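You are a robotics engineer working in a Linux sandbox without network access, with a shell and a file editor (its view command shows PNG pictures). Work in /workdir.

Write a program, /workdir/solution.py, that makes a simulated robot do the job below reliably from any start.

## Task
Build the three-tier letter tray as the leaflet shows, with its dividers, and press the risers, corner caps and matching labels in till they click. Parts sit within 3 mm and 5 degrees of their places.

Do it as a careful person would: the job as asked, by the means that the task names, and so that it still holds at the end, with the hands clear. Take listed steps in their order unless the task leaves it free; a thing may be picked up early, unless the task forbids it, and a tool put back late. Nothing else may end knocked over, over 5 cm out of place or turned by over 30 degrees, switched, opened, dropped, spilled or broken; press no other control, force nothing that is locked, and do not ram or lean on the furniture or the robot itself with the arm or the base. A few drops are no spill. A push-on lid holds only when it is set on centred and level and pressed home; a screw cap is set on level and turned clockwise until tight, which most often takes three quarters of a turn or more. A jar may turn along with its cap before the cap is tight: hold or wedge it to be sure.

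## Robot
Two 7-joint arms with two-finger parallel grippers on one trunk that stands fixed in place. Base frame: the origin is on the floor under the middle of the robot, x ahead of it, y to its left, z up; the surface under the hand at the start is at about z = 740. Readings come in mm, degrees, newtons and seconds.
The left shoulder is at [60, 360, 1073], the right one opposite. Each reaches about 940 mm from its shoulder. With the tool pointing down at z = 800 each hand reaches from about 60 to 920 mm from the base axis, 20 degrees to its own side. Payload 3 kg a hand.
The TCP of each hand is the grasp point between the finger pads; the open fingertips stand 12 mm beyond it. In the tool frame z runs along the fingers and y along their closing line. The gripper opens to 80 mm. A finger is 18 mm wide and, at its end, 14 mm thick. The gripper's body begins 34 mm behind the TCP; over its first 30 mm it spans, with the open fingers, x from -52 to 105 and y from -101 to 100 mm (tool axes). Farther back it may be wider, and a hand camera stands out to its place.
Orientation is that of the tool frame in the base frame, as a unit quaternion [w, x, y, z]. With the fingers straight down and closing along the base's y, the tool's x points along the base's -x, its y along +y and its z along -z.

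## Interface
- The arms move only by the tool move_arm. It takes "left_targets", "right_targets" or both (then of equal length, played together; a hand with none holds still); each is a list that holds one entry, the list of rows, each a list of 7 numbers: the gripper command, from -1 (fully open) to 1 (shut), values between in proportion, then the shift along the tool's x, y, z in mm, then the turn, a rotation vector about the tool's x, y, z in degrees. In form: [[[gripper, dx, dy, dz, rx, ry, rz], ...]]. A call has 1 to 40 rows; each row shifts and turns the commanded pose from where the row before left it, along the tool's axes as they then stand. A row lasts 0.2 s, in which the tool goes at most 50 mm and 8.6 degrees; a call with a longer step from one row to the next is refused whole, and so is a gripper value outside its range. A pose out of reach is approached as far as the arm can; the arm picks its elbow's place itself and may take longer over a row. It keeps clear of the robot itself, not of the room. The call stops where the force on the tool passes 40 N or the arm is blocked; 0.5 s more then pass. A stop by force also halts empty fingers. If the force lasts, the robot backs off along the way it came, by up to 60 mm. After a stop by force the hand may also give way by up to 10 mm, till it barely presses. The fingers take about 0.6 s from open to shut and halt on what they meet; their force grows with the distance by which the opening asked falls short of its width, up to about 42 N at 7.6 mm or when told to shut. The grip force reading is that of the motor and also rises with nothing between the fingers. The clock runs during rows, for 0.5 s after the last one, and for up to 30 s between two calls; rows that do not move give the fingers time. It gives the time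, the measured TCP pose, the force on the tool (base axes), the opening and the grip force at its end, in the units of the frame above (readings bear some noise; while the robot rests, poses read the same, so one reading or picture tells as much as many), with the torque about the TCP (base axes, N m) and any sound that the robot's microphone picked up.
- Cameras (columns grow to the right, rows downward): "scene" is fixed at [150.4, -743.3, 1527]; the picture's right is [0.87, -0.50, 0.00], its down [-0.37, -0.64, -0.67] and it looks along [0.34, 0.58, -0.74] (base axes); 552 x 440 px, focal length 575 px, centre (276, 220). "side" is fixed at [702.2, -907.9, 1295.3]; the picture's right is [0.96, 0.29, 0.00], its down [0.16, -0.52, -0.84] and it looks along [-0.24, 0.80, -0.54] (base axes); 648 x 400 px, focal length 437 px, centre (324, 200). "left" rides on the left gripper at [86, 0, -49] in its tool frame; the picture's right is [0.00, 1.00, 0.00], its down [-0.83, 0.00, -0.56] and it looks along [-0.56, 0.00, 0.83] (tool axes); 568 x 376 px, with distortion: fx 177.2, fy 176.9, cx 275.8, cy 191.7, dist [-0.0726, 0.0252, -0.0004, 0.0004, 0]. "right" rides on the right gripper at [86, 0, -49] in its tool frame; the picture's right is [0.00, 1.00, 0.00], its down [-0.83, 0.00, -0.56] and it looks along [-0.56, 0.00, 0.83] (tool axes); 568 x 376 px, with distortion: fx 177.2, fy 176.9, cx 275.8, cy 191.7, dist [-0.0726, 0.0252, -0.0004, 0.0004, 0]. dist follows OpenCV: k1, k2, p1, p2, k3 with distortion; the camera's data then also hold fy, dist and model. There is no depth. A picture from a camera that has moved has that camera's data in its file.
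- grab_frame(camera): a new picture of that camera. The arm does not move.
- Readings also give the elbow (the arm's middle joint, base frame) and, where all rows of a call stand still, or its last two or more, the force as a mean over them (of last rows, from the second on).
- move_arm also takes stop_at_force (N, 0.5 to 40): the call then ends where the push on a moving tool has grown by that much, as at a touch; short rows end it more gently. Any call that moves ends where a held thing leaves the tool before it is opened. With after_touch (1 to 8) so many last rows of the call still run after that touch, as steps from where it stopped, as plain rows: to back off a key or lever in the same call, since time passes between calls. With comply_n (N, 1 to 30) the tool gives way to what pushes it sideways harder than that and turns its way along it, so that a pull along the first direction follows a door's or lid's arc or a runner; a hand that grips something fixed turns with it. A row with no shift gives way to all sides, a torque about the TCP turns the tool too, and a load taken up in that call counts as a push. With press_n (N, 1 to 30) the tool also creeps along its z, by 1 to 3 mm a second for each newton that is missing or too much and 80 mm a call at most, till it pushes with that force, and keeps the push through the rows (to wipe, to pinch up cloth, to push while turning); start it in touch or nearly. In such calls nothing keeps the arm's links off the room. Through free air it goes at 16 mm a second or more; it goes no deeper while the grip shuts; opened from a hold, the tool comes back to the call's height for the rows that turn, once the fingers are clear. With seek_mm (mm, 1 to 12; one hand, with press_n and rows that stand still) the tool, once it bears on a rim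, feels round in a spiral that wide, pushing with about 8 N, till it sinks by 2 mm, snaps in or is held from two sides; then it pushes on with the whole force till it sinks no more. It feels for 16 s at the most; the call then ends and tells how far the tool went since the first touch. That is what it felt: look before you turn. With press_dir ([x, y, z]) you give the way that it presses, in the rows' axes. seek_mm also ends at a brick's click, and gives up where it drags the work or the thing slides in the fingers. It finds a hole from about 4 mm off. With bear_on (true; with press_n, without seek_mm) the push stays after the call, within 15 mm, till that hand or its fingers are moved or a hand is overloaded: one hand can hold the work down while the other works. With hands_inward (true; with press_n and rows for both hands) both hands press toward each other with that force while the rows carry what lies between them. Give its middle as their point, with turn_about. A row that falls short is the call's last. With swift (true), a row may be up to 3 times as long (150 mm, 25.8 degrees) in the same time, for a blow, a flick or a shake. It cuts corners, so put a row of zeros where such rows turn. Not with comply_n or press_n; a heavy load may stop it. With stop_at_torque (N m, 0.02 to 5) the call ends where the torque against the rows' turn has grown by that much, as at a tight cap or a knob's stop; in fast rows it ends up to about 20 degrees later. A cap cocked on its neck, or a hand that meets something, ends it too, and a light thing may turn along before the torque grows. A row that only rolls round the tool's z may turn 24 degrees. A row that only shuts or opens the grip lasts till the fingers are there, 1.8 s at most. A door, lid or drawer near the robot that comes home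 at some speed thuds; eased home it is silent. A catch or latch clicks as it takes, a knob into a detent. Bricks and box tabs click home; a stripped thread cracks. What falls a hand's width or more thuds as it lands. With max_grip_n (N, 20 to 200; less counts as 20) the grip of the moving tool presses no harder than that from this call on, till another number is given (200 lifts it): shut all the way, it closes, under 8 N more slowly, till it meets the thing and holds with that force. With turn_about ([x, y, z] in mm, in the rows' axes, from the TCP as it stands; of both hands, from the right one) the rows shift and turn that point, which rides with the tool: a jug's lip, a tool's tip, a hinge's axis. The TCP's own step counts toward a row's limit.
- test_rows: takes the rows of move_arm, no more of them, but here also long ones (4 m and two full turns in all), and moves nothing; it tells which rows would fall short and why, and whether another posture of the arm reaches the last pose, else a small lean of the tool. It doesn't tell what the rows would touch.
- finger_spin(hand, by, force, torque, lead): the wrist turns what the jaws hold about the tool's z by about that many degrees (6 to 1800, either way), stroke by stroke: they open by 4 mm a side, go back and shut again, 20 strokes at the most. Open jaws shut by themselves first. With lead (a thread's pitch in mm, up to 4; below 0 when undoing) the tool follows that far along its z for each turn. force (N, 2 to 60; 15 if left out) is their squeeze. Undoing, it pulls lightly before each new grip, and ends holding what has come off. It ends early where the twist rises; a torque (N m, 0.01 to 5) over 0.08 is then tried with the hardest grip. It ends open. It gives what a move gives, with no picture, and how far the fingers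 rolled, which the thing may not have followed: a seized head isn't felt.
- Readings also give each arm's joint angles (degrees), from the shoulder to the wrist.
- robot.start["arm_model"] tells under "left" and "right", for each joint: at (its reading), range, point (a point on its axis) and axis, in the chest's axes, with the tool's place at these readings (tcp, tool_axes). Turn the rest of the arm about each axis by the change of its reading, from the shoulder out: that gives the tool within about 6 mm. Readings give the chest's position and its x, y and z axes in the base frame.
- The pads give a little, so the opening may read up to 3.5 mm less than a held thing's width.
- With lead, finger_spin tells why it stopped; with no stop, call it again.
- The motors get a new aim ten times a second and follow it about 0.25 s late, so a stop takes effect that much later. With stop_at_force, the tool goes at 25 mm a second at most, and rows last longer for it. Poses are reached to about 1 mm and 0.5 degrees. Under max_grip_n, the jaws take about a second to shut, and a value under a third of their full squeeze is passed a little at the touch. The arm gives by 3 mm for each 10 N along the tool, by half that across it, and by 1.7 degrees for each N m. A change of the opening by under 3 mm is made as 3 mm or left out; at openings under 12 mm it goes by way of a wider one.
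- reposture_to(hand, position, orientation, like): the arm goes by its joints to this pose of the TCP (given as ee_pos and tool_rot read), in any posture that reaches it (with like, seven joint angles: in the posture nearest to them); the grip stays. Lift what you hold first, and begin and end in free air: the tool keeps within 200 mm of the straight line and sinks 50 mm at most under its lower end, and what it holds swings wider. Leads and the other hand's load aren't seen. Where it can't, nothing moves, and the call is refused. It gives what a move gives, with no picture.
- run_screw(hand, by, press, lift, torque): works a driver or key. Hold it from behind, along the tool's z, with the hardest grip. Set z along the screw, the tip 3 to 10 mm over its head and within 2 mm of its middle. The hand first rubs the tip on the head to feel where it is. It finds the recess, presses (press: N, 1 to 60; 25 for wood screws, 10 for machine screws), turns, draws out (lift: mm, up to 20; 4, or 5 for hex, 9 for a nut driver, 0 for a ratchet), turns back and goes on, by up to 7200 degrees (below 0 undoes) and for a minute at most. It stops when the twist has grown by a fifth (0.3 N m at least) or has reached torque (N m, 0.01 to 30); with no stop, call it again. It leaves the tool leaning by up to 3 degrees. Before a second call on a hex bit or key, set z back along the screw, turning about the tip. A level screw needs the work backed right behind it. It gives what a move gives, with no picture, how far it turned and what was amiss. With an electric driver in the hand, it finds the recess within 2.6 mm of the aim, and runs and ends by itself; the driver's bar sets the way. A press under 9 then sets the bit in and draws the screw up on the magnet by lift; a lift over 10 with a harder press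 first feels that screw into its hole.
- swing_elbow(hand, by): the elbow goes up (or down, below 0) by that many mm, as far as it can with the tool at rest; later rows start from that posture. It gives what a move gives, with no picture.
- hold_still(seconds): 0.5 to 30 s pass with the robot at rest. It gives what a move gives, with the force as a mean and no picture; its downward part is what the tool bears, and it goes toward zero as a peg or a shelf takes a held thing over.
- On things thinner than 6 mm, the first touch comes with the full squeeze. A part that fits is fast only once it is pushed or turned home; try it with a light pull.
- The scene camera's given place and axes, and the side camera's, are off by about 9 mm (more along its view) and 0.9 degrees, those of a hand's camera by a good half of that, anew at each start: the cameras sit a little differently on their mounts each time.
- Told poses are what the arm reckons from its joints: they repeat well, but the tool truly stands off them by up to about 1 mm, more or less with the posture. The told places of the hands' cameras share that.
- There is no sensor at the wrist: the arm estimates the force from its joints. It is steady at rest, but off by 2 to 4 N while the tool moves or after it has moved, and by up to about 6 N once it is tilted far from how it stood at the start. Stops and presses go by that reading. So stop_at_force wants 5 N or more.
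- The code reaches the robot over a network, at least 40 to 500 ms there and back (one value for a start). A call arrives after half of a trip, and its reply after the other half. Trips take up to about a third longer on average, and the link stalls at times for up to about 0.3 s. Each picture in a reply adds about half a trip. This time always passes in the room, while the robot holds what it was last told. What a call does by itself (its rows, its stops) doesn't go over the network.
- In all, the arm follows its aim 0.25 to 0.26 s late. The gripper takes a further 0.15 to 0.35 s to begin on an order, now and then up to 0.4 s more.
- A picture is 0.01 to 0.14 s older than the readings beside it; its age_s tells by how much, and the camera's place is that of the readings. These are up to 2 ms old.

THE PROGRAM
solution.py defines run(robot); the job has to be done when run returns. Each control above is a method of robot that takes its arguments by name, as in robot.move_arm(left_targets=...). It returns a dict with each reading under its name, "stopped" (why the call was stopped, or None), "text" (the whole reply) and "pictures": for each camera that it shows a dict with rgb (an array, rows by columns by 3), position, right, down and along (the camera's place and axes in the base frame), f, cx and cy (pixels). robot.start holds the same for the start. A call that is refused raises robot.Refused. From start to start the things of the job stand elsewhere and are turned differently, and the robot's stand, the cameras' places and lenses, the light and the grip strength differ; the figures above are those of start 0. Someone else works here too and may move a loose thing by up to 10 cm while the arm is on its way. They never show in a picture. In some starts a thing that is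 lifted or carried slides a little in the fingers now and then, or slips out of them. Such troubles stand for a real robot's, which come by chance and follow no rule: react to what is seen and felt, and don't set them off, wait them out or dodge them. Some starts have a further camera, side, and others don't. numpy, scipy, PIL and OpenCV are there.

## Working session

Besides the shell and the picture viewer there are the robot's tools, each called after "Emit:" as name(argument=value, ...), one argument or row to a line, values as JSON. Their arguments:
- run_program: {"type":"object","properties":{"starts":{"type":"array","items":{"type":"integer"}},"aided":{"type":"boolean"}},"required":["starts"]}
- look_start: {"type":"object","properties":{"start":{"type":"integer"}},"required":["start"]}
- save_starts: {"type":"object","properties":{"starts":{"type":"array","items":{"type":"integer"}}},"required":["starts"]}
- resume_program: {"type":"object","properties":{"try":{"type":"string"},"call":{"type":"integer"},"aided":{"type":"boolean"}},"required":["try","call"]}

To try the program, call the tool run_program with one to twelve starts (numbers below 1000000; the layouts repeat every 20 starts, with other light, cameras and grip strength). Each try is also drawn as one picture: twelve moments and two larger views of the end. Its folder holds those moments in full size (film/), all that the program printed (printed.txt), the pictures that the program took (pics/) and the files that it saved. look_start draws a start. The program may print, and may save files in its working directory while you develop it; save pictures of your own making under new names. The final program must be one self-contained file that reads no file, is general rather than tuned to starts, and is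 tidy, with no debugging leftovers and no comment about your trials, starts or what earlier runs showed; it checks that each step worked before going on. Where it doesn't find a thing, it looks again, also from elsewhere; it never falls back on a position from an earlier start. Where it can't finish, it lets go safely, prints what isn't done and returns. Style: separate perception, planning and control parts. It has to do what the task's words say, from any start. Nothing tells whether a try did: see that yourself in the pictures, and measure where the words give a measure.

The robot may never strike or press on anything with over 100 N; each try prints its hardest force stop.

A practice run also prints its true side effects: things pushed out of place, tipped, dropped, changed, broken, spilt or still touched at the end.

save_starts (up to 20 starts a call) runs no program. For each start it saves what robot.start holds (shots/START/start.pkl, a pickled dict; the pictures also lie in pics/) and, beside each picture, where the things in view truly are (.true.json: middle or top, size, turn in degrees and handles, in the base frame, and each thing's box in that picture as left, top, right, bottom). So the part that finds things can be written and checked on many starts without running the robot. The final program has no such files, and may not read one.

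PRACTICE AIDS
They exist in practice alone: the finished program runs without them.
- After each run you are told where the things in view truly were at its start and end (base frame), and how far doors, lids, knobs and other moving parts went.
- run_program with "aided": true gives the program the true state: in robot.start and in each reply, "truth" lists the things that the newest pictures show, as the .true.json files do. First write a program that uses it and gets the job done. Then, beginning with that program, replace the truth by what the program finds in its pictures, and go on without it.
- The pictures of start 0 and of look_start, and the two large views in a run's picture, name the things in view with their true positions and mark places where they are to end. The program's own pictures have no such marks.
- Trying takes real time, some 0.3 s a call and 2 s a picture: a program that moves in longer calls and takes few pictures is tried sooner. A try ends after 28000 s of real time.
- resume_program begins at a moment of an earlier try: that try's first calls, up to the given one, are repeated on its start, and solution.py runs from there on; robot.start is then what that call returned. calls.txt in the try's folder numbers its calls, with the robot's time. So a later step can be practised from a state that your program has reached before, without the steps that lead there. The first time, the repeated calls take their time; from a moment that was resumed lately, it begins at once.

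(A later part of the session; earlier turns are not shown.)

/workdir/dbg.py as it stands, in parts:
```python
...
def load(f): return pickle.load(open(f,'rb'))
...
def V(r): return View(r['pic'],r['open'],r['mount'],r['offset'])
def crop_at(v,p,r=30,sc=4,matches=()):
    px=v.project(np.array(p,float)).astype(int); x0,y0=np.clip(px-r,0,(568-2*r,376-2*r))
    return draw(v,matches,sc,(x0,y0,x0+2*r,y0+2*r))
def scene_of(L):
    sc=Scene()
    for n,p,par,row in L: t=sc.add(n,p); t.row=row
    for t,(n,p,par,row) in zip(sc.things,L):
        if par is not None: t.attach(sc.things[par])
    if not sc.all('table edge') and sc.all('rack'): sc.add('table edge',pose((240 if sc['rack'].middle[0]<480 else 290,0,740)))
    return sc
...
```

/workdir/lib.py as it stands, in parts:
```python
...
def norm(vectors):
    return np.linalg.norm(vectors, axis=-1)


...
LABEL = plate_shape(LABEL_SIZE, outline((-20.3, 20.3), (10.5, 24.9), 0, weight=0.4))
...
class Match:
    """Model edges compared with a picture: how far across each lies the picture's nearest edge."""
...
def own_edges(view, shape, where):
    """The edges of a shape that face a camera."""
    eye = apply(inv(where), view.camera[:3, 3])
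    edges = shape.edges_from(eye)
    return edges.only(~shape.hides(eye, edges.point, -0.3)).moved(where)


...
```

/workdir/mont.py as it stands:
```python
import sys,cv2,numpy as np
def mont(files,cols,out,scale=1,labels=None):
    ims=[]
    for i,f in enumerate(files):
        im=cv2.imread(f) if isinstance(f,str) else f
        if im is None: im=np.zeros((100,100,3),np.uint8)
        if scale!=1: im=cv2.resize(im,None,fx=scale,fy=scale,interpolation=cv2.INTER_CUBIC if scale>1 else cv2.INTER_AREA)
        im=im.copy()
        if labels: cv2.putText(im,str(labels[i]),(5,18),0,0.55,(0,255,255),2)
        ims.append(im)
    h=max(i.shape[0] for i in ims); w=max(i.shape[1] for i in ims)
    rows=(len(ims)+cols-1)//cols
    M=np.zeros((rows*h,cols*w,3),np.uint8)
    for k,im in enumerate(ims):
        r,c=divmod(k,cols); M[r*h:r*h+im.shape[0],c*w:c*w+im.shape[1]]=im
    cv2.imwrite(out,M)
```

Emit:
run_program(
  starts=[102,103,105,108,110,111,113,114,116,117,118,119],
  aided=true,
)

```text
start 102: the program ran to its end; ended at 1257 s after 745 calls; force stops 1, the hardest at 40 N; side effects: none; picture: runs/024_start102/film.png
truly, at the start (base frame, mm): teal letter tray middle [490.0, 70.0, 756.0], turned -90.0 degrees; orange letter tray middle [507.0, 461.0, 755.0], turned -162.0 degrees; cream letter tray middle [503.0, -370.0, 755.0], turned 7.0 degrees; tray divider middle [534.0, 269.0, 765.0], turned -4.0 degrees; tray divider middle [528.0, -137.0, 765.0], turned 0.0 degrees; aluminium riser middle [327.0, 229.0, 777.0], turned -94.0 degrees; aluminium riser middle [325.0, -83.0, 777.0], turned -90.0 degrees; aluminium riser middle [377.0, 225.0, 777.0], turned -94.0 degrees; aluminium riser middle [375.0, -83.0, 777.0],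 turned -90.0 degrees; teal label tab middle [328.0, 283.0, 760.0], turned -4.0 degrees; aluminium riser middle [427.0, 222.0, 777.0], turned -94.0 degrees; aluminium riser middle [425.0, -83.0, 777.0], turned -90.0 degrees; aluminium riser middle [477.0, 218.0, 777.0], turned -94.0 degrees; aluminium riser middle [475.0, -83.0, 777.0], turned -90.0 degrees; orange label tab middle [322.0, -137.0, 760.0], turned 0.0 degrees; corner cap middle [527.0, 215.0, 756.0], turned -94.0 degrees
truly, at the end (base frame, mm): teal letter tray middle [488.0, 70.0, 756.0], turned -91.0 degrees; orange letter tray middle [488.0, 69.0, 829.0], turned -91.0 degrees; cream letter tray middle [487.0, 69.0, 901.0], turned -91.0 degrees; tray divider middle [462.0, 70.0, 909.0], turned -91.0 degrees; tray divider middle [532.0, 68.0, 909.0], turned 89.0 degrees; aluminium riser middle [396.0, 159.0, 867.0], turned -121.0 degrees; aluminium riser middle [592.0, 156.0, 867.0], turned 105.0 degrees; aluminium riser middle [593.0, 156.0, 795.0], turned 136.0 degrees; aluminium riser middle [394.0, -17.0, 867.0], turned -16.0 degrees; teal label tab middle [378.0, 71.0, 762.0], turned -91.0 degrees; aluminium riser middle [394.0, -17.0, 795.0], turned -151.0 degrees; aluminium riser middle [590.0, -20.0, 867.0], turned -1.0 degrees; aluminium riser middle [397.0, 159.0, 795.0], turned -180.0 degrees; aluminium riser middle [590.0, -20.0, 795.0], turned 150.0 degrees; orange label tab middle [377.0, 71.0, 834.0], turned -91.0 degrees; corner cap middle [589.0, -20.0, 918.0], turned -30.0 degrees

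start 103: the program ran to its end; ended at 1026 s after 584 calls; force stops 0; side effects: none; picture: runs/024_start103/film.png
truly, at the start (base frame, mm): teal letter tray middle [526.0, -24.0, 756.0], turned -93.0 degrees; orange letter tray middle [647.0, 389.0, 755.0], turned -72.0 degrees; cream letter tray middle [476.0, -473.0, 755.0], turned 113.0 degrees; tray divider middle [589.0, 171.0, 765.0], turned 0.0 degrees; tray divider middle [582.0, -226.0, 765.0], turned 0.0 degrees; aluminium riser middle [386.0, 118.0, 777.0], turned -90.0 degrees; aluminium riser middle [379.0, -172.0, 777.0], turned -90.0 degrees; aluminium riser middle [436.0, 118.0, 777.0], turned -90.0 degrees; aluminium riser middle [429.0, -172.0, 777.0], turned -90.0 degrees; teal label tab middle [384.0, 172.0, 760.0], turned 0.0 degrees; aluminium riser middle [486.0, 118.0, 777.0], turned -90.0 degrees; aluminium riser middle [479.0, -172.0, 777.0], turned -90.0 degrees; aluminium riser middle [536.0, 117.0, 777.0], turned -90.0 degrees; aluminium riser middle [529.0, -172.0, 777.0], turned -90.0 degrees; orange label tab middle [376.0, -226.0, 760.0], turned 0.0 degrees; corner cap middle [552.0, 210.0, 749.0], turned 59.0 degrees
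truly, at the end (base frame, mm): teal letter tray middle [526.0, -24.0, 756.0], turned -93.0 degrees; orange letter tray middle [527.0, -24.0, 829.0], turned -93.0 degrees; cream letter tray middle [526.0, -23.0, 901.0], turned -93.0 degrees; tray divider middle [571.0, -26.0, 909.0], turned -93.0 degrees; tray divider middle [502.0, -22.0, 909.0], turned 87.0 degrees; aluminium riser middle [438.0, 69.0, 867.0], turned -92.0 degrees; aluminium riser middle [430.0, -107.0, 867.0], turned -33.0 degrees; aluminium riser middle [438.0, 69.0, 795.0], turned -150.0 degrees; aluminium riser middle [634.0, 59.0, 867.0], turned -93.0 degrees; teal label tab middle [416.0, -19.0, 762.0], turned -93.0 degrees; aluminium riser middle [429.0, -107.0, 795.0], turned -107.0 degrees; aluminium riser middle [625.0, -117.0, 867.0], turned -17.0 degrees; aluminium riser middle [633.0, 59.0, 795.0], turned 102.0 degrees; aluminium riser middle [625.0, -117.0, 795.0], turned 42.0 degrees; orange label tab middle [416.0, -19.0, 834.0], turned -93.0 degrees; corner cap middle [438.0, 69.0, 918.0], turned 55.0 degrees

start 105: the program ran to its end; ended at 1267 s after 685 calls; force stops 0; side effects: none; picture: runs/024_start105/film.png
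truly, at the start (base frame, mm): teal letter tray middle [490.0, 20.0, 756.0], turned -90.0 degrees; orange letter tray middle [479.0, 436.0, 755.0], turned 33.0 degrees; cream letter tray middle [410.0, -366.0, 755.0], turned -74.0 degrees; tray divider middle [534.0, 208.0, 765.0], turned -2.0 degrees; tray divider middle [528.0, -187.0, 765.0], turned 0.0 degrees; aluminium riser middle [330.0, 161.0, 777.0], turned -92.0 degrees; aluminium riser middle [325.0, -133.0, 777.0], turned -90.0 degrees; aluminium riser middle [380.0, 159.0, 777.0], turned -92.0 degrees; aluminium riser middle [375.0, -133.0, 777.0], turned -90.0 degrees; teal label tab middle [328.0, 215.0, 760.0], turned -2.0 degrees; aluminium riser middle [430.0, 158.0, 777.0], turned -92.0 degrees; aluminium riser middle [425.0, -133.0, 777.0], turned -90.0 degrees; aluminium riser middle [480.0, 156.0, 777.0], turned -92.0 degrees; aluminium riser middle [475.0, -133.0, 777.0], turned -90.0 degrees; orange label tab middle [322.0, -187.0, 760.0], turned 0.0 degrees; corner cap middle [440.0, 257.0, 749.0], turned -40.0 degrees
truly, at the end (base frame, mm): teal letter tray middle [489.0, 16.0, 756.0], turned -88.0 degrees; orange letter tray middle [489.0, 16.0, 829.0], turned -88.0 degrees; cream letter tray middle [490.0, 16.0, 901.0], turned -88.0 degrees; tray divider middle [535.0, 18.0, 909.0], turned -88.0 degrees; tray divider middle [465.0, 16.0, 909.0], turned 92.0 degrees; aluminium riser middle [394.0, 102.0, 867.0], turned -179.0 degrees; aluminium riser middle [590.0, 107.0, 867.0], turned 107.0 degrees; aluminium riser middle [393.0, 102.0, 795.0], turned -118.0 degrees; aluminium riser middle [399.0, -74.0, 867.0], turned -135.0 degrees; teal label tab middle [378.0, 13.0, 762.0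], turned -88.0 degrees; aluminium riser middle [589.0, 107.0, 795.0], turned 47.0 degrees; aluminium riser middle [595.0, -69.0, 867.0], turned -134.0 degrees; aluminium riser middle [398.0, -74.0, 795.0], turned -119.0 degrees; aluminium riser middle [594.0, -69.0, 795.0], turned -71.0 degrees; orange label tab middle [379.0, 13.0, 834.0], turned -89.0 degrees; corner cap middle [395.0, 102.0, 918.0], turned -38.0 degrees

start 108: the program ran to its end; ended at 1378 s after 764 calls; force stops 0; side effects: none; picture: runs/024_start108/film.png
truly, at the start (base frame, mm): teal letter tray middle [490.0, 70.0, 756.0], turned -90.0 degrees; orange letter tray middle [511.0, 505.0, 755.0], turned 71.0 degrees; cream letter tray middle [427.0, -389.0, 755.0], turned 122.0 degrees; tray divider middle [528.0, 277.0, 765.0], turned 0.0 degrees; tray divider middle [528.0, -137.0, 765.0], turned 0.0 degrees; aluminium riser middle [325.0, 223.0, 777.0], turned -90.0 degrees; aluminium riser middle [325.0, -83.0, 777.0], turned -90.0 degrees; aluminium riser middle [375.0, 223.0, 777.0], turned -90.0 degrees; aluminium riser middle [375.0, -83.0, 777.0], turned -90.0 degrees; teal label tab middle [322.0, 277.0, 760.0], turned 0.0 degrees; aluminium riser middle [425.0, 223.0, 777.0], turned -90.0 degrees; aluminium riser middle [425.0, -83.0, 777.0], turned -90.0 degrees; aluminium riser middle [475.0, 223.0, 777.0], turned -90.0 degrees; aluminium riser middle [475.0, -83.0, 777.0], turned -90.0 degrees; orange label tab middle [322.0, -137.0, 760.0], turned 0.0 degrees; corner cap middle [508.0, 322.0, 749.0], turned -95.0 degrees
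truly, at the end (base frame, mm): teal letter tray middle [485.0, 74.0, 756.0], turned -93.0 degrees; orange letter tray middle [486.0, 75.0, 829.0], turned -93.0 degrees; cream letter tray middle [486.0, 75.0, 901.0], turned -93.0 degrees; tray divider middle [461.0, 76.0, 909.0], turned -93.0 degrees; tray divider middle [531.0, 73.0, 909.0], turned 87.0 degrees; aluminium riser middle [397.0, 167.0, 867.0], turned 173.0 degrees; aluminium riser middle [388.0, -9.0, 795.0], turned 179.0 degrees; aluminium riser middle [397.0, 167.0, 795.0], turned -92.0 degrees; aluminium riser middle [389.0, -9.0, 867.0], turned -62.0 degrees; teal label tab middle [396.0, 77.0, 753.0], turned -93.0 degrees; aluminium riser middle [584.0, -19.0, 795.0], turned 26.0 degrees; aluminium riser middle [593.0, 158.0, 867.0], turned -106.0 degrees; aluminium riser middle [593.0, 157.0, 795.0], turned -94.0 degrees; aluminium riser middle [585.0, -18.0, 867.0], turned -153.0 degrees; orange label tab middle [376.0, 80.0, 834.0], turned 87.0 degrees; corner cap middle [593.0, 158.0, 918.0], turned -159.0 degrees

start 110: the program ran to its end; ended at 1899 s after 898 calls; force stops 0; side effects: none; picture: runs/024_start110/film.png
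truly, at the start (base frame, mm): teal letter tray middle [519.0, 16.0, 756.0], turned -81.0 degrees; orange letter tray middle [577.0, 415.0, 755.0], turned -109.0 degrees; cream letter tray middle [432.0, -450.0, 755.0], turned -8.0 degrees; tray divider middle [528.0, 227.0, 765.0], turned 0.0 degrees; tray divider middle [528.0, -187.0, 765.0], turned 0.0 degrees; aluminium riser middle [325.0, 173.0, 777.0], turned -90.0 degrees; aluminium riser middle [325.0, -133.0, 777.0], turned -90.0 degrees; aluminium riser middle [375.0, 173.0, 777.0], turned -90.0 degrees; aluminium riser middle [375.0, -133.0, 777.0], turned -90.0 degrees; teal label tab middle [322.0, 227.0, 760.0], turned 0.0 degrees; aluminium riser middle [425.0, 173.0, 777.0], turned -90.0 degrees; aluminium riser middle [425.0, -133.0, 777.0], turned -90.0 degrees; aluminium riser middle [475.0, 173.0, 777.0], turned -90.0 degrees; aluminium riser middle [475.0, -133.0, 777.0], turned -90.0 degrees; orange label tab middle [322.0, -187.0, 760.0], turned 0.0 degrees; corner cap middle [507.0, 255.0, 749.0], turned -63.0 degrees
truly, at the end (base frame, mm): teal letter tray middle [517.0, 14.0, 756.0], turned -82.0 degrees; orange letter tray middle [517.0, 14.0, 829.0], turned -82.0 degrees; cream letter tray middle [516.0, 13.0, 901.0], turned -82.0 degrees; tray divider middle [491.0, 10.0, 909.0], turned -82.0 degrees; tray divider middle [561.0, 19.0, 909.0], turned 98.0 degrees; aluminium riser middle [631.0, -58.0, 867.0], turned -127.0 degrees; aluminium riser middle [437.0, -86.0, 867.0], turned -70.0 degrees; aluminium riser middle [412.0, 88.0, 867.0], turned -172.0 degrees; aluminium riser middle [632.0, -58.0, 795.0], turned 24.0 degrees; teal label tab middle [432.0, 1.0, 748.0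], turned -82.0 degrees; aluminium riser middle [606.0, 116.0, 867.0], turned -55.0 degrees; aluminium riser middle [413.0, 88.0, 795.0], turned 68.0 degrees; aluminium riser middle [607.0, 116.0, 795.0], turned 37.0 degrees; aluminium riser middle [438.0, -86.0, 795.0], turned -173.0 degrees; orange label tab middle [407.0, -2.0, 834.0], turned -82.0 degrees; corner cap middle [437.0, -87.0, 918.0], turned -157.0 degrees

start 111: the program ran to its end; ended at 1436 s after 790 calls; force stops 0; side effects: none; picture: runs/024_start111/film.png
truly, at the start (base frame, mm): teal letter tray middle [465.0, 23.0, 756.0], turned -83.0 degrees; orange letter tray middle [439.0, 442.0, 755.0], turned -103.0 degrees; cream letter tray middle [419.0, -373.0, 755.0], turned -68.0 degrees; tray divider middle [528.0, 227.0, 765.0], turned 0.0 degrees; tray divider middle [528.0, -187.0, 765.0], turned 0.0 degrees; aluminium riser middle [325.0, 173.0, 777.0], turned -90.0 degrees; aluminium riser middle [325.0, -133.0, 777.0], turned -90.0 degrees; aluminium riser middle [375.0, 173.0, 777.0], turned -90.0 degrees; aluminium riser middle [375.0, -133.0, 777.0], turned -90.0 degrees; teal label tab middle [322.0, 227.0, 760.0], turned 0.0 degrees; aluminium riser middle [425.0, 173.0, 777.0], turned -90.0 degrees; aluminium riser middle [425.0, -133.0, 777.0], turned -90.0 degrees; aluminium riser middle [475.0, 173.0, 777.0], turned -90.0 degrees; aluminium riser middle [475.0, -133.0, 777.0], turned -90.0 degrees; orange label tab middle [322.0, -187.0, 760.0], turned 0.0 degrees; corner cap middle [525.0, 173.0, 756.0], turned -90.0 degrees
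truly, at the end (base frame, mm): teal letter tray middle [469.0, 24.0, 756.0], turned -83.0 degrees; orange letter tray middle [469.0, 24.0, 829.0], turned -83.0 degrees; cream letter tray middle [470.0, 24.0, 901.0], turned -83.0 degrees; tray divider middle [515.0, 29.0, 909.0], turned -83.0 degrees; tray divider middle [445.0, 21.0, 909.0], turned 97.0 degrees; aluminium riser middle [366.0, 100.0, 867.0], turned -172.0 degrees; aluminium riser middle [388.0, -75.0, 867.0], turned -39.0 degrees; aluminium riser middle [561.0, 124.0, 867.0], turned 157.0 degrees; aluminium riser middle [366.0, 100.0, 795.0], turned -43.0 degrees; teal label tab middle [359.0, 10.0, 762.0], turned -83.0 degrees; aluminium riser middle [582.0, -51.0, 867.0], turned -52.0 degrees; aluminium riser middle [388.0, -75.0, 795.0], turned -173.0 degrees; aluminium riser middle [560.0, 124.0, 795.0], turned 143.0 degrees; aluminium riser middle [582.0, -51.0, 795.0], turned 82.0 degrees; orange label tab middle [360.0, 11.0, 834.0], turned -83.0 degrees; corner cap middle [562.0, 124.0, 918.0], turned -38.0 degrees

start 113: the program ran to its end; ended at 1532 s after 736 calls; force stops 0; side effects: none; picture: runs/024_start113/film.png
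truly, at the start (base frame, mm): teal letter tray middle [488.0, 15.0, 756.0], turned -93.0 degrees; orange letter tray middle [447.0, 453.0, 755.0], turned 104.0 degrees; cream letter tray middle [470.0, -449.0, 755.0], turned -140.0 degrees; tray divider middle [534.0, 226.0, 765.0], turned 0.0 degrees; tray divider middle [528.0, -187.0, 765.0], turned 0.0 degrees; aluminium riser middle [331.0, 171.0, 777.0], turned -90.0 degrees; aluminium riser middle [325.0, -133.0, 777.0], turned -90.0 degrees; aluminium riser middle [381.0, 171.0, 777.0], turned -90.0 degrees; aluminium riser middle [375.0, -133.0, 777.0], turned -90.0 degrees; teal label tab middle [328.0, 225.0, 760.0], turned 0.0 degrees; aluminium riser middle [431.0, 171.0, 777.0], turned -90.0 degrees; aluminium riser middle [425.0, -133.0, 777.0], turned -90.0 degrees; aluminium riser middle [481.0, 172.0, 777.0], turned -90.0 degrees; aluminium riser middle [475.0, -133.0, 777.0], turned -90.0 degrees; orange label tab middle [322.0, -187.0, 760.0], turned 0.0 degrees; corner cap middle [526.0, 260.0, 749.0], turned 175.0 degrees
truly, at the end (base frame, mm): teal letter tray middle [491.0, 13.0, 756.0], turned -93.0 degrees; orange letter tray middle [491.0, 13.0, 829.0], turned -93.0 degrees; cream letter tray middle [492.0, 13.0, 901.0], turned -93.0 degrees; tray divider middle [467.0, 14.0, 909.0], turned -93.0 degrees; tray divider middle [537.0, 11.0, 909.0], turned 87.0 degrees; aluminium riser middle [403.0, 106.0, 867.0], turned 178.0 degrees; aluminium riser middle [599.0, 96.0, 867.0], turned 28.0 degrees; aluminium riser middle [403.0, 106.0, 795.0], turned -109.0 degrees; aluminium riser middle [589.0, -80.0, 795.0], turned 41.0 degrees; teal label tab middle [381.0, 19.0, 762.0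], turned -93.0 degrees; aluminium riser middle [394.0, -70.0, 867.0], turned 162.0 degrees; aluminium riser middle [590.0, -80.0, 867.0], turned -139.0 degrees; aluminium riser middle [598.0, 96.0, 795.0], turned 146.0 degrees; aluminium riser middle [394.0, -70.0, 795.0], turned -94.0 degrees; orange label tab middle [381.0, 19.0, 834.0], turned -93.0 degrees; corner cap middle [404.0, 105.0, 918.0], turned 96.0 degrees

start 114: the program ran to its end; ended at 1077 s after 616 calls; force stops 0; side effects: none; picture: runs/024_start114/film.png
truly, at the start (base frame, mm): teal letter tray middle [455.0, -25.0, 756.0], turned -97.0 degrees; orange letter tray middle [471.0, 381.0, 755.0], turned 153.0 degrees; cream letter tray middle [463.0, -430.0, 755.0], turned 79.0 degrees; tray divider middle [528.0, 177.0, 765.0], turned 0.0 degrees; tray divider middle [528.0, -237.0, 765.0], turned 0.0 degrees; aluminium riser middle [325.0, 123.0, 777.0], turned -90.0 degrees; aluminium riser middle [325.0, -183.0, 777.0], turned -90.0 degrees; aluminium riser middle [375.0, 123.0, 777.0], turned -90.0 degrees; aluminium riser middle [375.0, -183.0, 777.0], turned -90.0 degrees; teal label tab middle [322.0, 177.0, 760.0], turned 0.0 degrees; aluminium riser middle [425.0, 123.0, 777.0], turned -90.0 degrees; aluminium riser middle [425.0, -183.0, 777.0], turned -90.0 degrees; aluminium riser middle [475.0, 123.0, 777.0], turned -90.0 degrees; aluminium riser middle [475.0, -183.0, 777.0], turned -90.0 degrees; orange label tab middle [322.0, -237.0, 760.0], turned 0.0 degrees; corner cap middle [525.0, 123.0, 756.0], turned -90.0 degrees
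truly, at the end (base frame, mm): teal letter tray middle [453.0, -25.0, 756.0], turned -97.0 degrees; orange letter tray middle [453.0, -25.0, 829.0], turned -97.0 degrees; cream letter tray middle [452.0, -25.0, 901.0], turned -97.0 degrees; tray divider middle [428.0, -23.0, 909.0], turned -97.0 degrees; tray divider middle [498.0, -31.0, 909.0], turned 83.0 degrees; aluminium riser middle [545.0, -125.0, 795.0], turned -21.0 degrees; aluminium riser middle [372.0, 74.0, 867.0], turned -67.0 degrees; aluminium riser middle [372.0, 73.0, 795.0], turned 52.0 degrees; aluminium riser middle [350.0, -101.0, 867.0], turned -142.0 degrees; teal label tab middle [344.0, -12.0, 762.0], turned -97.0 degrees; aluminium riser middle [351.0, -102.0, 795.0], turned -112.0 degrees; aluminium riser middle [566.0, 50.0, 867.0], turned -112.0 degrees; aluminium riser middle [566.0, 50.0, 795.0], turned 98.0 degrees; aluminium riser middle [545.0, -125.0, 867.0], turned -142.0 degrees; orange label tab middle [344.0, -12.0, 834.0], turned 83.0 degrees; corner cap middle [350.0, -101.0, 918.0], turned 158.0 degrees

start 116: the program ran to its end; ended at 1070 s after 610 calls; force stops 0; side effects: none; picture: runs/024_start116/film.png
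truly, at the start (base frame, mm): teal letter tray middle [479.0, 19.0, 756.0], turned -85.0 degrees; orange letter tray middle [500.0, 464.0, 755.0], turned 116.0 degrees; cream letter tray middle [441.0, -418.0, 755.0], turned 17.0 degrees; tray divider middle [525.0, 217.0, 765.0], turned -1.0 degrees; tray divider middle [538.0, -180.0, 765.0], turned -1.0 degrees; aluminium riser middle [321.0, 167.0, 777.0], turned -91.0 degrees; aluminium riser middle [336.0, -121.0, 777.0], turned -91.0 degrees; aluminium riser middle [371.0, 166.0, 777.0], turned -91.0 degrees; aluminium riser middle [386.0, -122.0, 777.0], turned -91.0 degrees; teal label tab middle [319.0, 221.0, 760.0], turned -1.0 degrees; aluminium riser middle [421.0, 165.0, 777.0], turned -91.0 degrees; aluminium riser middle [436.0, -123.0, 777.0], turned -91.0 degrees; aluminium riser middle [471.0, 164.0, 777.0], turned -91.0 degrees; aluminium riser middle [486.0, -125.0, 777.0], turned -91.0 degrees; orange label tab middle [332.0, -175.0, 760.0], turned -1.0 degrees; corner cap middle [521.0, 163.0, 756.0], turned -91.0 degrees
truly, at the end (base frame, mm): teal letter tray middle [475.0, 19.0, 756.0], turned -86.0 degrees; orange letter tray middle [476.0, 20.0, 829.0], turned -86.0 degrees; cream letter tray middle [475.0, 19.0, 901.0], turned -86.0 degrees; tray divider middle [520.0, 23.0, 909.0], turned -86.0 degrees; tray divider middle [451.0, 18.0, 909.0], turned 94.0 degrees; aluminium riser middle [377.0, 101.0, 867.0], turned -176.0 degrees; aluminium riser middle [389.0, -75.0, 867.0], turned -86.0 degrees; aluminium riser middle [584.0, -61.0, 795.0], turned -86.0 degrees; aluminium riser middle [377.0, 101.0, 795.0], turned -71.0 degrees; teal label tab middle [365.0, 12.0, 762.0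], turned -86.0 degrees; aluminium riser middle [573.0, 115.0, 867.0], turned -27.0 degrees; aluminium riser middle [389.0, -75.0, 795.0], turned -116.0 degrees; aluminium riser middle [572.0, 115.0, 795.0], turned 32.0 degrees; aluminium riser middle [585.0, -61.0, 867.0], turned -146.0 degrees; orange label tab middle [366.0, 12.0, 834.0], turned -86.0 degrees; corner cap middle [572.0, 114.0, 918.0], turned -25.0 degrees

start 117: the program ran to its end; ended at 1163 s after 614 calls; force stops 0; side effects: none; picture: runs/024_start117/film.png
truly, at the start (base frame, mm): teal letter tray middle [480.0, 22.0, 756.0], turned 101.0 degrees; orange letter tray middle [458.0, 447.0, 755.0], turned 152.0 degrees; cream letter tray middle [478.0, -451.0, 755.0], turned 97.0 degrees; tray divider middle [528.0, 227.0, 765.0], turned 0.0 degrees; tray divider middle [528.0, -187.0, 765.0], turned 0.0 degrees; aluminium riser middle [325.0, 173.0, 777.0], turned -90.0 degrees; aluminium riser middle [325.0, -133.0, 777.0], turned -90.0 degrees; aluminium riser middle [375.0, 173.0, 777.0], turned -90.0 degrees; aluminium riser middle [375.0, -133.0, 777.0], turned -90.0 degrees; teal label tab middle [322.0, 227.0, 760.0], turned 0.0 degrees; aluminium riser middle [425.0, 173.0, 777.0], turned -90.0 degrees; aluminium riser middle [425.0, -133.0, 777.0], turned -90.0 degrees; aluminium riser middle [475.0, 173.0, 777.0], turned -90.0 degrees; aluminium riser middle [475.0, -133.0, 777.0], turned -90.0 degrees; orange label tab middle [322.0, -187.0, 760.0], turned 0.0 degrees; corner cap middle [525.0, 173.0, 756.0], turned -90.0 degrees
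truly, at the end (base frame, mm): teal letter tray middle [477.0, 17.0, 756.0], turned 102.0 degrees; orange letter tray middle [478.0, 17.0, 829.0], turned 102.0 degrees; cream letter tray middle [478.0, 16.0, 901.0], turned 102.0 degrees; tray divider middle [503.0, 22.0, 909.0], turned -78.0 degrees; tray divider middle [434.0, 7.0, 909.0], turned 102.0 degrees; aluminium riser middle [358.0, 81.0, 795.0], turned 12.0 degrees; aluminium riser middle [587.0, -50.0, 867.0], turned -63.0 degrees; aluminium riser middle [550.0, 122.0, 867.0], turned -77.0 degrees; aluminium riser middle [587.0, -49.0, 795.0], turned 148.0 degrees; teal label tab middle [585.0, 40.0, 762.0], turned -78.0 degrees; aluminium riser middle [396.0, -91.0, 867.0], turned -94.0 degrees; aluminium riser middle [549.0, 123.0, 795.0], turned 71.0 degrees; aluminium riser middle [358.0, 81.0, 867.0], turned -92.0 degrees; aluminium riser middle [395.0, -91.0, 795.0], turned 13.0 degrees; orange label tab middle [586.0, 40.0, 834.0], turned -77.0 degrees; corner cap middle [396.0, -92.0, 918.0], turned -48.0 degrees

start 118: the program ran to its end; ended at 1150 s after 691 calls; force stops 0; side effects: none; picture: runs/024_start118/film.png
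truly, at the start (base frame, mm): teal letter tray middle [473.0, 17.0, 756.0], turned -94.0 degrees; orange letter tray middle [399.0, 400.0, 755.0], turned -175.0 degrees; cream letter tray middle [427.0, -412.0, 755.0], turned -19.0 degrees; tray divider middle [528.0, 227.0, 765.0], turned 0.0 degrees; tray divider middle [528.0, -187.0, 765.0], turned 0.0 degrees; aluminium riser middle [325.0, 173.0, 777.0], turned -90.0 degrees; aluminium riser middle [325.0, -133.0, 777.0], turned -90.0 degrees; aluminium riser middle [375.0, 173.0, 777.0], turned -90.0 degrees; aluminium riser middle [375.0, -133.0, 777.0], turned -90.0 degrees; teal label tab middle [322.0, 227.0, 760.0], turned 0.0 degrees; aluminium riser middle [425.0, 173.0, 777.0], turned -90.0 degrees; aluminium riser middle [425.0, -133.0, 777.0], turned -90.0 degrees; aluminium riser middle [475.0, 173.0, 777.0], turned -90.0 degrees; aluminium riser middle [475.0, -133.0, 777.0], turned -90.0 degrees; orange label tab middle [322.0, -187.0, 760.0], turned 0.0 degrees; corner cap middle [525.0, 173.0, 756.0], turned -90.0 degrees
truly, at the end (base frame, mm): teal letter tray middle [472.0, 19.0, 756.0], turned -94.0 degrees; orange letter tray middle [471.0, 19.0, 829.0], turned -94.0 degrees; cream letter tray middle [471.0, 20.0, 901.0], turned -94.0 degrees; tray divider middle [447.0, 21.0, 909.0], turned -94.0 degrees; tray divider middle [516.0, 17.0, 909.0], turned 86.0 degrees; aluminium riser middle [385.0, 113.0, 867.0], turned -109.0 degrees; aluminium riser middle [373.0, -62.0, 867.0], turned -124.0 degrees; aluminium riser middle [385.0, 113.0, 795.0], turned -49.0 degrees; aluminium riser middle [580.0, 100.0, 867.0], turned -94.0 degrees; teal label tab middle [362.0, 26.0, 762.0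], turned -94.0 degrees; aluminium riser middle [373.0, -63.0, 795.0], turned -125.0 degrees; aluminium riser middle [568.0, -76.0, 867.0], turned -140.0 degrees; aluminium riser middle [581.0, 99.0, 795.0], turned 25.0 degrees; aluminium riser middle [569.0, -76.0, 795.0], turned 37.0 degrees; orange label tab middle [361.0, 27.0, 834.0], turned 86.0 degrees; corner cap middle [568.0, -75.0, 918.0], turned 161.0 degrees

start 119: the program ran to its end; ended at 1033 s after 610 calls; force stops 0; side effects: none; picture: runs/024_start119/film.png
truly, at the start (base frame, mm): teal letter tray middle [525.0, 53.0, 756.0], turned 87.0 degrees; orange letter tray middle [524.0, 485.0, 755.0], turned 38.0 degrees; cream letter tray middle [462.0, -315.0, 755.0], turned 106.0 degrees; tray divider middle [528.0, 277.0, 765.0], turned 0.0 degrees; tray divider middle [528.0, -137.0, 765.0], turned 0.0 degrees; aluminium riser middle [325.0, 223.0, 777.0], turned -90.0 degrees; aluminium riser middle [325.0, -83.0, 777.0], turned -90.0 degrees; aluminium riser middle [375.0, 223.0, 777.0], turned -90.0 degrees; aluminium riser middle [375.0, -83.0, 777.0], turned -90.0 degrees; teal label tab middle [322.0, 277.0, 760.0], turned 0.0 degrees; aluminium riser middle [425.0, 223.0, 777.0], turned -90.0 degrees; aluminium riser middle [425.0, -83.0, 777.0], turned -90.0 degrees; aluminium riser middle [475.0, 223.0, 777.0], turned -90.0 degrees; aluminium riser middle [475.0, -83.0, 777.0], turned -90.0 degrees; orange label tab middle [322.0, -137.0, 760.0], turned 0.0 degrees; corner cap middle [493.0, 192.0, 749.0], turned -86.0 degrees
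truly, at the end (base frame, mm): teal letter tray middle [525.0, 50.0, 756.0], turned 88.0 degrees; orange letter tray middle [525.0, 50.0, 829.0], turned 88.0 degrees; cream letter tray middle [526.0, 49.0, 901.0], turned 88.0 degrees; tray divider middle [551.0, 48.0, 909.0], turned -92.0 degrees; tray divider middle [480.0, 52.0, 909.0], turned 88.0 degrees; aluminium riser middle [425.0, 142.0, 867.0], turned 133.0 degrees; aluminium riser middle [614.0, -42.0, 867.0], turned -92.0 degrees; aluminium riser middle [621.0, 134.0, 867.0], turned 148.0 degrees; aluminium riser middle [418.0, -34.0, 795.0], turned 26.0 degrees; teal label tab middle [635.0, 46.0, 762.0], turned 88.0 degrees; aluminium riser middle [419.0, -34.0, 867.0], turned -77.0 degrees; aluminium riser middle [614.0, -41.0, 795.0], turned 148.0 degrees; aluminium riser middle [425.0, 142.0, 795.0], turned 87.0 degrees; aluminium riser middle [621.0, 135.0, 795.0], turned -61.0 degrees; orange label tab middle [635.0, 46.0, 834.0], turned 88.0 degrees; corner cap middle [615.0, -42.0, 918.0], turned -44.0 degrees
```

```bash
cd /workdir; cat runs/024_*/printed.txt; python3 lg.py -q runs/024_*
```

```text
== runs/024_start102
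[55] cap r l24 w17  SETDOWN t765.8
[79] teal label l l0 w47  !![99]the_left_hand_met_something SETDOWN t764.3 F0.59@380,377,754
[115] teal label l l0 w4  t8.4 p:8.3 t7.0 p:6.9 t7.1 p:7.0 t7.0 p:7.1 t7.2 p:1.9 p*-0.9 OK
== runs/024_start103
== runs/024_start105
[169] riser r l0 w13  t9.1 p:8.9 t7.4 p:6.8 t7.1 p:7.0 t0.4 p*-3.2 OK
[468] cap l l0 w17  !![481]the_part_slipped_out_of_the_fingers
[529] cap l l0 w6 HAND t1.2 p*-0.3 OK
== runs/024_start108
[75] cap r l36 w17  SETDOWN t765.0
[99] cap r l12 w17  SETDOWN t765.0
[123] teal label l l0 w47  t10.7 p:10.6 t3.5 p:-3.6 p:-3.6 p:-3.9 p:-5.0 OK
[172] cap r l0 w17  SETDOWN t754.3
[222] cap r l0 w17  SETDOWN t754.8
[275] cap r l0 w17  SETDOWN !![284]the_part_slipped_out_of_the_fingers
== runs/024_start110
[57] cap r l12 w18  SETDOWN t765.0
[81] teal label l l0 w47  t0.6 p:0.5 p:0.4 p:-0.7 t-3.3 p:-5.8 p:-5.8 p:-5.7 OK
[333] riser r l0 w13  !![343]the_part_slipped_out_of_the_fingers F0.8@368,-83,747
[365] riser l l12 w24  SETDOWN t759.0 F0.65@357,330,747
[390] riser l l0 w13 HAND t0.9 p*-0.4 OK
[658] divider l l0 w2  t4.8 p:4.8 t4.2 p:4.2 t3.9 p:3.8 t3.4 p:3.4 t3.4 p:3.4 t3.2 p:3.1 t27.6 p:21.8 t27.6 p:26.6 t26.0 p:3.6 t3.5 p:2.7 OK
[801] divider r l0 w2  t22.2 p:7.7 t21.6 p:10.3 t19.5 p:6.4 t22.8 p:20.1 t22.2 p:19.9 t-1.6 p:-2.0 OK
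== runs/024_start111
[71] riser r l0 w13  !![80]the_part_slipped_out_of_the_fingers F0.29@375,-132,775 F0.02@429,-75,755 F0.04@393,93,758 F0.08@502,113,748 F0.04@667,-507,779 F0.01@445,-101,771 F0.02@570,117,771
[279] riser l l0 w13  t6.4 p:6.4 t6.5 p:6.4 t-0.3 p*-2.1 OK
[568] cream label l l0 w4  t6.3 p:6.2 t6.5 p:6.1 t5.7 p:-0.6 p*-1.7 OK
== runs/024_start113
[67] teal label l l0 w47  t9.8 p:9.9 t7.3 p:7.1 t7.9 p:7.8 t3.4 p:3.3 p:3.3 p:2.8 p:2.5 t3.5 p:3.3 p:3.3 p:3.3 p:3.2 t3.8 p:3.8 t5.8 p:3.1 p*-2.0 OK
[313] orange tray l l0 w3  !![323]the_part_slipped_out_of_the_fingers
[494] cream tray r l0 w3  t12.0 p:11.7 t10.5 p:3.1 OK
== runs/024_start114
[47] cap l l36 w17  SETDOWN t765.0
== runs/024_start116
[426] cap r l0 w17  !![428]is_not_where_it_was
== runs/024_start117
[432] cap r l0 w17  !![434]is_not_where_it_was
== runs/024_start118
[483] cap r l0 w17  !![485]is_not_where_it_was
[507] cap r l12 w18  SETDOWN t754.7
== runs/024_start119
[57] cap l l24 w17  SETDOWN t765.3
```

```bash
cd /workdir && for s in 102 108 110 113; do echo == $s; awk '/PICK teal label/{p=1} p{print} /DONE teal label/{exit}' runs/024_start$s/log.txt | cut -c1-170 | head -42; done; grep -h "PICK.*label" runs/024_*/log.txt | awk '{print $3,$4,$(NF-6),$(NF-5),$(NF-4),$(NF-3),$(NF-2)}' | head -0; python3 lg.py runs/024_* | grep label | awk '{print $2,$5,$6}' | sort | uniq -c
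```

```text
== 102
[79] PICK teal label [327. 283. 746.] left hd -94 lean 0 w 47.0 cost 7.5  cpu 34
[81]   refit rack [-0.21  0.5   0.    0.    0.    0.08] 0.70 1028
[86]   closed 47.0 [-0.29 -0.21 -0.1 ]
[89]   held teal label [ -7.05  -1.56  -6.22   0.31 -15.67   0.31] 0.47 98 0.81 True
[89]   refit teal tray [-1.32  0.57  0.    0.    0.   -0.08] 0.82 283
[99]   # ['stopped in row 1 (left hand): the force on the tool passed its limit at 40 N (the readings are from after the stop); the commanded pose is now the measured one
[99] TROUBLE the left hand met something
[99] SETDOWN teal label [380. 366. 741.]
[101]   touch [381.1 373.5 779.9] -> [381.8 373.8 764.3] lean 0 True yaw 0 0 T [ 0.    0.1  -0.04]
[112]   fallen teal label 0.59 [380.34 376.59 754.01] z [-0.  0.  1.] x [1.   0.01 0.  ]
[115] PICK teal label [380. 377. 740.] left hd 0 lean 0 w 4.1 cost 0.2  cpu 41
[117]   refit teal label [-0.03 -0.16  0.   -0.   -0.    0.96] 0.72 203
[125]   closed 4.3 [ 0.21 -0.35  0.72]
[128]   held teal label [-0.23 -0.73 -0.3  -0.44  0.08 -0.58] 0.65 116 0.66 True
[128]   refit teal tray [0.63 0.04 0.   0.   0.   0.15] 0.74 247
[139]   touch [ 0.47 -0.39  9.32] -> [ 0.17 -0.19  8.42] lean 1 True yaw -0.44 -0.44 T [-0.05  0.02 -0.07]
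[141]   press (12,) False [0.46 0.31 8.32]
[144]   held teal label [-0.27  0.24 -0.44 -0.11  0.13 -0.16] 0.72 132 0.72 True
[144]   refit teal tray [ 0.12 -0.11  0.    0.    0.    0.03] 0.75 235
[150]   touch [ 0.07 -0.13  9.94] -> [-0.23  0.27  7.04] lean 1 True yaw 0.26 0.26 T [ 0.06 -0.11  0.08]
[152]   press (12,) False [-0.17  0.45  6.94]
[155]   held teal label [ 0.04 -0.15 -0.   -0.11  0.16 -0.18] 0.69 130 0.69 True
[155]   refit teal tray [-0.24  0.    0.    0.    0.    0.02] 0.75 232
[165]   touch [ 0.67 -0.11  9.34] -> [0.46 0.19 7.14] lean 1 True yaw 0.09 0.09 T [-0.09 -0.03  0.  ]
[167]   press (12,) False [1.17 0.66 6.96]
[170]   held teal label [ 0.12 -0.22  0.16  0.03  0.05  0.1 ] 0.72 135 0.72 True
[170]   refit teal tray [0.23 0.17 0.   0.   0.   0.02] 0.77 239
[181]   touch [-1.03  0.45  9.38] -> [-1.02  0.15  6.98] lean 1 True yaw 0.13 0.13 T [-0.   -0.12 -0.03]
[183]   press (12,) False [-0.68  0.53  7.1 ]
[186]   held teal label [-0.05  0.14 -0.06  0.   -0.03 -0.2 ] 0.72 133 0.72 True
[186]   refit teal tray [-0.14 -0.05  0.    0.    0.   -0.05] 0.77 238
[197]   touch [-0.21  0.58  8.65] -> [0.29 0.39 7.25] lean 1 True yaw -0.11 -0.11 T [ 0.04 -0.1   0.01]
[199]   press (12,) False [0.6  0.2  1.85]
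[200]   # ['heard: snap']
[201]   press (18,) True [ 0.67 -0.   -0.94]
[204]   refit teal tray [-0.82 -0.28  0.    0.    0.   -0.35] 0.68 405
[204] DONE teal label
== 108
[123] PICK teal label [321. 277. 746.] left hd -90 lean 0 w 47.0 cost 7.6  cpu 60
[125]   refit rack [0.2  1.01 0.   0.   0.   0.04] 0.71 1025
[134]   closed 47.2 [-0.45 -0.2  -0.9 ]
[137]   held teal label [ 2.29 -0.32 -3.04  0.18  5.35  0.15] 0.53 112 0.83 True
[137]   refit teal tray [-0.08 -0.13  0.    0.    0.   -0.03] 0.87 303
[144]   touch [-0.19 -0.05 10.7 ] -> [ 0.11 -0.01 10.7 ] lean 5 True yaw 0.12 0.11 T [ 0.09  0.01 -0.12]
[146]   press (12,) False [-0.04 -0.06 10.6 ]
[149]   held teal label [ -9.31  -1.42  -2.48   0.31 -19.95   0.29] 0.28 60 0.76 True
[149]   refit teal tray [0.42 0.18 0.   0.   0.   0.13] 0.81 287
[157]   touch [-0.27 -0.08  9.33] -> [ 0.79 -0.25  3.54] lean 15 True yaw 0.37 0.5 T [ 0.14 -0.1   0.08]
[159]   press (12,) False [-0.06  0.27 -3.57]
[161]   press (18,) False [ 0.04  0.45 -3.57]
[163]   press (23,) False [ 0.26  0.4  -3.86]
[165]   press (28,) False [ 0.55  0.29 -4.96]
[166]   held teal label [ -6.44  -0.4    0.94   0.22 -13.92   0.01] 0.17 22 0.74 True
[169]   refit teal tray [-2.29  1.11  0.    0.    0.    0.37] 0.59 284
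[169] DONE teal label
== 110
[81] PICK teal label [322. 227. 746.] left hd -90 lean 0 w 47.0 cost 7.2  cpu 26
[83]   refit rack [0.41 0.41 0.   0.   0.   0.18] 0.63 911
[88]   closed 47.2 [ 0.21  0.11 -0.6 ]
[91]   held teal label [ -7.4    0.36   5.9   -0.13 -17.46  -0.16] 0.39 85 0.56 True
[91]   refit teal tray [ 0.54 -0.4   0.    0.    0.   -0.19] 0.76 271
[102]   touch [ 0.78 -0.24  9.26] -> [ 1.11 -0.09  0.56] lean 17 True yaw 0.16 0.16 T [0.01 0.11 0.05]
[104]   press (18,) False [1.1  0.09 0.46]
[106]   press (23,) False [1.   0.23 0.38]
[108]   press (28,) False [ 1.27  0.87 -0.73]
[109]   held teal label [ -5.79  -0.4   -9.98  -0.05 -14.35  -0.02] 0.38 60 0.66 True
[112]   held teal label [ 1.24 -0.91  0.77  0.21  3.18  0.19] 0.65 130 0.74 True
[112]   refit teal tray [-0.02 -0.01  0.    0.    0.    0.2 ] 0.65 225
[123]   touch [-0.18 -0.37  9.02] -> [-1.41 -0.34 -3.27] lean 29 True yaw 0.05 0.19 T [-0.15 -0.1   0.02]
[125]   press (18,) False [-2.26 -0.23 -5.77]
[127]   press (23,) False [-1.76 -0.29 -5.77]
[129]   press (28,) False [-1.04  0.11 -5.67]
[130]   held teal label [-0.04 -0.75 -0.04 -0.03 -0.05  0.11] 0.67 82 0.72 True
[133]   refit teal tray [0. 0. 0. 0. 0. 0.] 0.47 238
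[133] DONE teal label
== 113
[67] PICK teal label [327. 225. 746.] left hd -90 lean 0 w 47.0 cost 7.1  cpu 27
[69]   refit rack [0.8  0.78 0.   0.   0.   0.16] 0.64 945
[74]   closed 47.2 [-0.01  0.06 -0.6 ]
[77]   held teal label [ 2.38 -0.06 -2.23  0.52  5.51 -0.1 ] 0.51 110 0.73 True
[77]   refit teal tray [ 1.07 -0.67  0.    0.    0.   -0.18] 0.75 264
[87]   touch [-0.1   0.06  9.83] -> [ 1.36 -0.07  9.83] lean 6 True yaw -0.27 -0.28 T [-0.22 -0.01 -0.1 ]
[89]   press (12,) False [1.18 0.35 9.93]
[92]   held teal label [-0.4  -0.02 -0.43  0.32 -0.19  0.22] 0.74 156 0.74 True
[92]   refit teal tray [ 0.32 -0.48  0.    0.    0.    0.03] 0.74 260
[98]   touch [-0.11 -0.03  9.06] -> [-0.17  0.27  7.27] lean 5 True yaw 0.05 0.04 T [-0.06  0.   -0.  ]
[100]   press (12,) False [-0.37  0.19  7.06]
[103]   held teal label [-0.43 -0.23 -0.49  0.16 -0.16  0.08] 0.72 153 0.72 True
[103]   refit teal tray [ 0.07 -0.2   0.    0.    0.   -0.09] 0.72 253
[113]   touch [0.64 0.08 9.98] -> [0.42 0.38 7.88] lean 5 True yaw 0.26 0.26 T [-0.01 -0.1  -0.07]
[115]   press (12,) False [0.11 0.54 7.78]
[118]   held teal label [-2.82  0.15  2.76 -0.23 -6.89 -0.12] 0.28 60 0.85 True
[118]   refit teal tray [ 0.03 -0.04  0.    0.    0.    0.01] 0.76 268
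[129]   touch [-0.98  0.14  8.93] -> [-1.22  0.73  3.43] lean 2 True yaw -0.13 -0.13 T [-0.01 -0.06 -0.12]
[131]   press (12,) False [-1.34  1.21  3.33]
[133]   press (18,) False [-1.57  1.23  3.34]
[135]   press (23,) False [-2.32  1.36  2.82]
[137]   press (28,) False [-2.44  1.18  2.53]
[140]   held teal label [-0.53  0.82 -0.71  0.   -0.07 -0.12] 0.73 155 0.73 True
[140]   refit teal tray [-0.28  0.23  0.    0.    0.    0.18] 0.71 252
[147]   touch [0.12 0.75 8.45] -> [0.21 0.85 3.45] lean 2 True yaw 0.38 0.38 T [-0.18  0.07 -0.07]
[149]   press (12,) False [-0.21  1.3   3.31]
[151]   press (18,) False [-0.41  1.4   3.28]
[153]   press (23,) False [-0.73  1.85  3.28]
[155]   press (28,) False [-0.42  1.59  3.18]
[158]   held teal label [-0.32  0.34 -0.41 -0.01 -0.08 -0.18] 0.69 160 0.71 True
[158]   refit teal tray [0.   0.03 0.   0.   0.   0.04] 0.64 231
[164]   touch [ 0.15 -0.69  9.36] -> [-0.73 -0.54  3.84] lean 2 True yaw -0.17 -0.17 T [-0.05  0.13  0.04]
[166]   press (12,) False [-0.13 -0.5   3.84]
[169]   held teal label [ 0.39 -0.05  0.61 -0.03 -0.15 -0.03] 0.69 155 0.69 True
[169]   refit teal tray [ 0.43 -0.27  0.    0.    0.    0.01] 0.67 241
[180]   touch [ 1.43 -0.03  8.41] -> [1.42 0.08 5.81] lean 2 True yaw 0.07 0.19 T [ 0.03 -0.11  0.06]
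[182]   press (17,) False [1.54 0.98 3.12]
[183]   # ['heard: snap']
[184]   press (18,) True [ 1.29  0.92 -2.  ]
[187]   refit teal tray [0.79 0.42 0.   0.   0.   0.23] 0.64 303
[187] DONE teal label
      7 cream l0 w4
      2 cream l0 w47
      3 cream l24 w4
      1 orange l0 w4
     11 orange l0 w47
      1 teal l0 w4
     12 teal l0 w47
```

```bash
cd /workdir && cat > t54.py <<'E'
from dbg import *
import sys
ims=[]
for a in sys.argv[1:]:
    s,c=a.split(':'); r=load(f'runs/024_start{s}/v{int(c):04d}.pkl'); v=V(r); sc=scene_of(r['scene'])
    part=min([t for t in sc.things if t.shape is LABEL],key=lambda t:norm(t.middle-v.tool[:3,3]))
    m=Match(v,own_edges(v,LABEL,part.pose),1.5)
    ims.append(crop_at(v,part.middle,60,4,[m]))
cv2.imwrite('v/a.png',np.vstack([np.hstack(ims[i:i+3]) for i in range(0,len(ims),3)]))
E
python3 t54.py 102:89 110:91 113:77 108:137 108:149 114:$(grep -m1 "held teal" runs/024_start114/log.txt | tr -d '[' | cut -d']' -f1); grep -h "held .* label" runs/024_start1{03,05,11,14,16,17,18,19}/log.txt | cut -c1-110 | head -40
```

```text
[77]   held teal label [-0.46  0.52 -0.35 -0.22 -0.46  0.02] 0.82 174 0.82 True
[253]   held orange label [ 0.25 -0.26  0.29 -0.08  0.04  0.07] 0.72 153 0.72 True
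[413]   held cream label [ 0.49 -0.04  0.62  0.14  0.13  1.04] 0.58 83 0.58 True
[70]   held teal label [-0.49  0.37 -0.27 -0.24 -0.65 -0.04] 0.88 191 0.88 True
[279]   held orange label [ 0.08 -0.09  3.79  0.17 -0.2  -0.17] 0.52 113 0.91 True
[450]   held cream label [ 0.06 -0.13  0.11  0.27 -0.04 -0.16] 0.90 192 0.90 True
[57]   held teal label [ 0.7   0.2   0.78 -0.22  0.19  0.18] 0.91 201 0.91 True
[412]   held orange label [ 0.07  0.1   0.13 -0.2  -0.05  0.07] 0.70 151 0.75 True
[582]   held cream label [0.12 0.73 1.65 0.15 0.1  0.38] 0.94 165 0.94 True
[598]   held cream label [-0.03  0.37 -0.06  0.02  0.01 -0.31] 0.91 164 0.91 True
[609]   held cream label [ 0.42 -0.13  0.1   0.23  0.8  -0.1 ] 0.96 166 0.96 True
[81]   held teal label [-0.08  0.41 -0.12 -0.38  0.05 -0.01] 0.81 173 0.81 True
[249]   held orange label [-0.3   0.2  -0.13 -0.04 -0.43  0.11] 0.92 202 0.92 True
[423]   held cream label [-0.25  0.19 -0.38 -0.32 -0.04 -0.44] 0.65 115 0.65 True
[65]   held teal label [ 0.09 -0.06  0.02  0.    0.16 -0.02] 0.95 209 0.95 True
[228]   held orange label [ 0.06 -0.4   0.11  0.06 -0.05  0.05] 0.58 124 0.69 True
[405]   held cream label [ 0.37 -0.27  0.43  0.55  0.19  0.11] 0.89 166 0.89 True
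[66]   held teal label [ 0.31 -0.19  0.33  0.33  0.16 -0.27] 0.80 169 0.80 True
[235]   held orange label [ 0.19 -0.15  0.43 -0.14 -0.23  0.21] 0.86 191 0.86 True
[413]   held cream label [ 0.33 -0.28  0.35 -0.55  0.21 -0.72] 0.86 156 0.86 True
[75]   held teal label [-0.09 -0.43 -0.    0.35 -0.2   0.1 ] 0.91 198 0.91 True
[253]   held orange label [-0.03 -0.06  0.11  0.11 -0.27 -0.25] 0.93 197 0.93 True
[419]   held cream label [ 0.36 -0.02  0.68  0.88 -0.52 -1.12] 0.66 97 0.75 True
[435]   held cream label [ 0.05  0.55  0.11 -0.85 -0.09 -0.41] 0.91 142 0.91 True
[91]   held teal label [ 0.09 -0.09  0.22 -0.14 -0.16  0.11] 0.80 176 0.80 True
[260]   held orange label [ 0.24 -0.11  0.35 -0.01 -0.   -0.03] 0.75 160 0.82 True
[428]   held cream label [ 0.3  -0.43  0.34  0.23  0.17  0.19] 0.61 111 0.61 True
```

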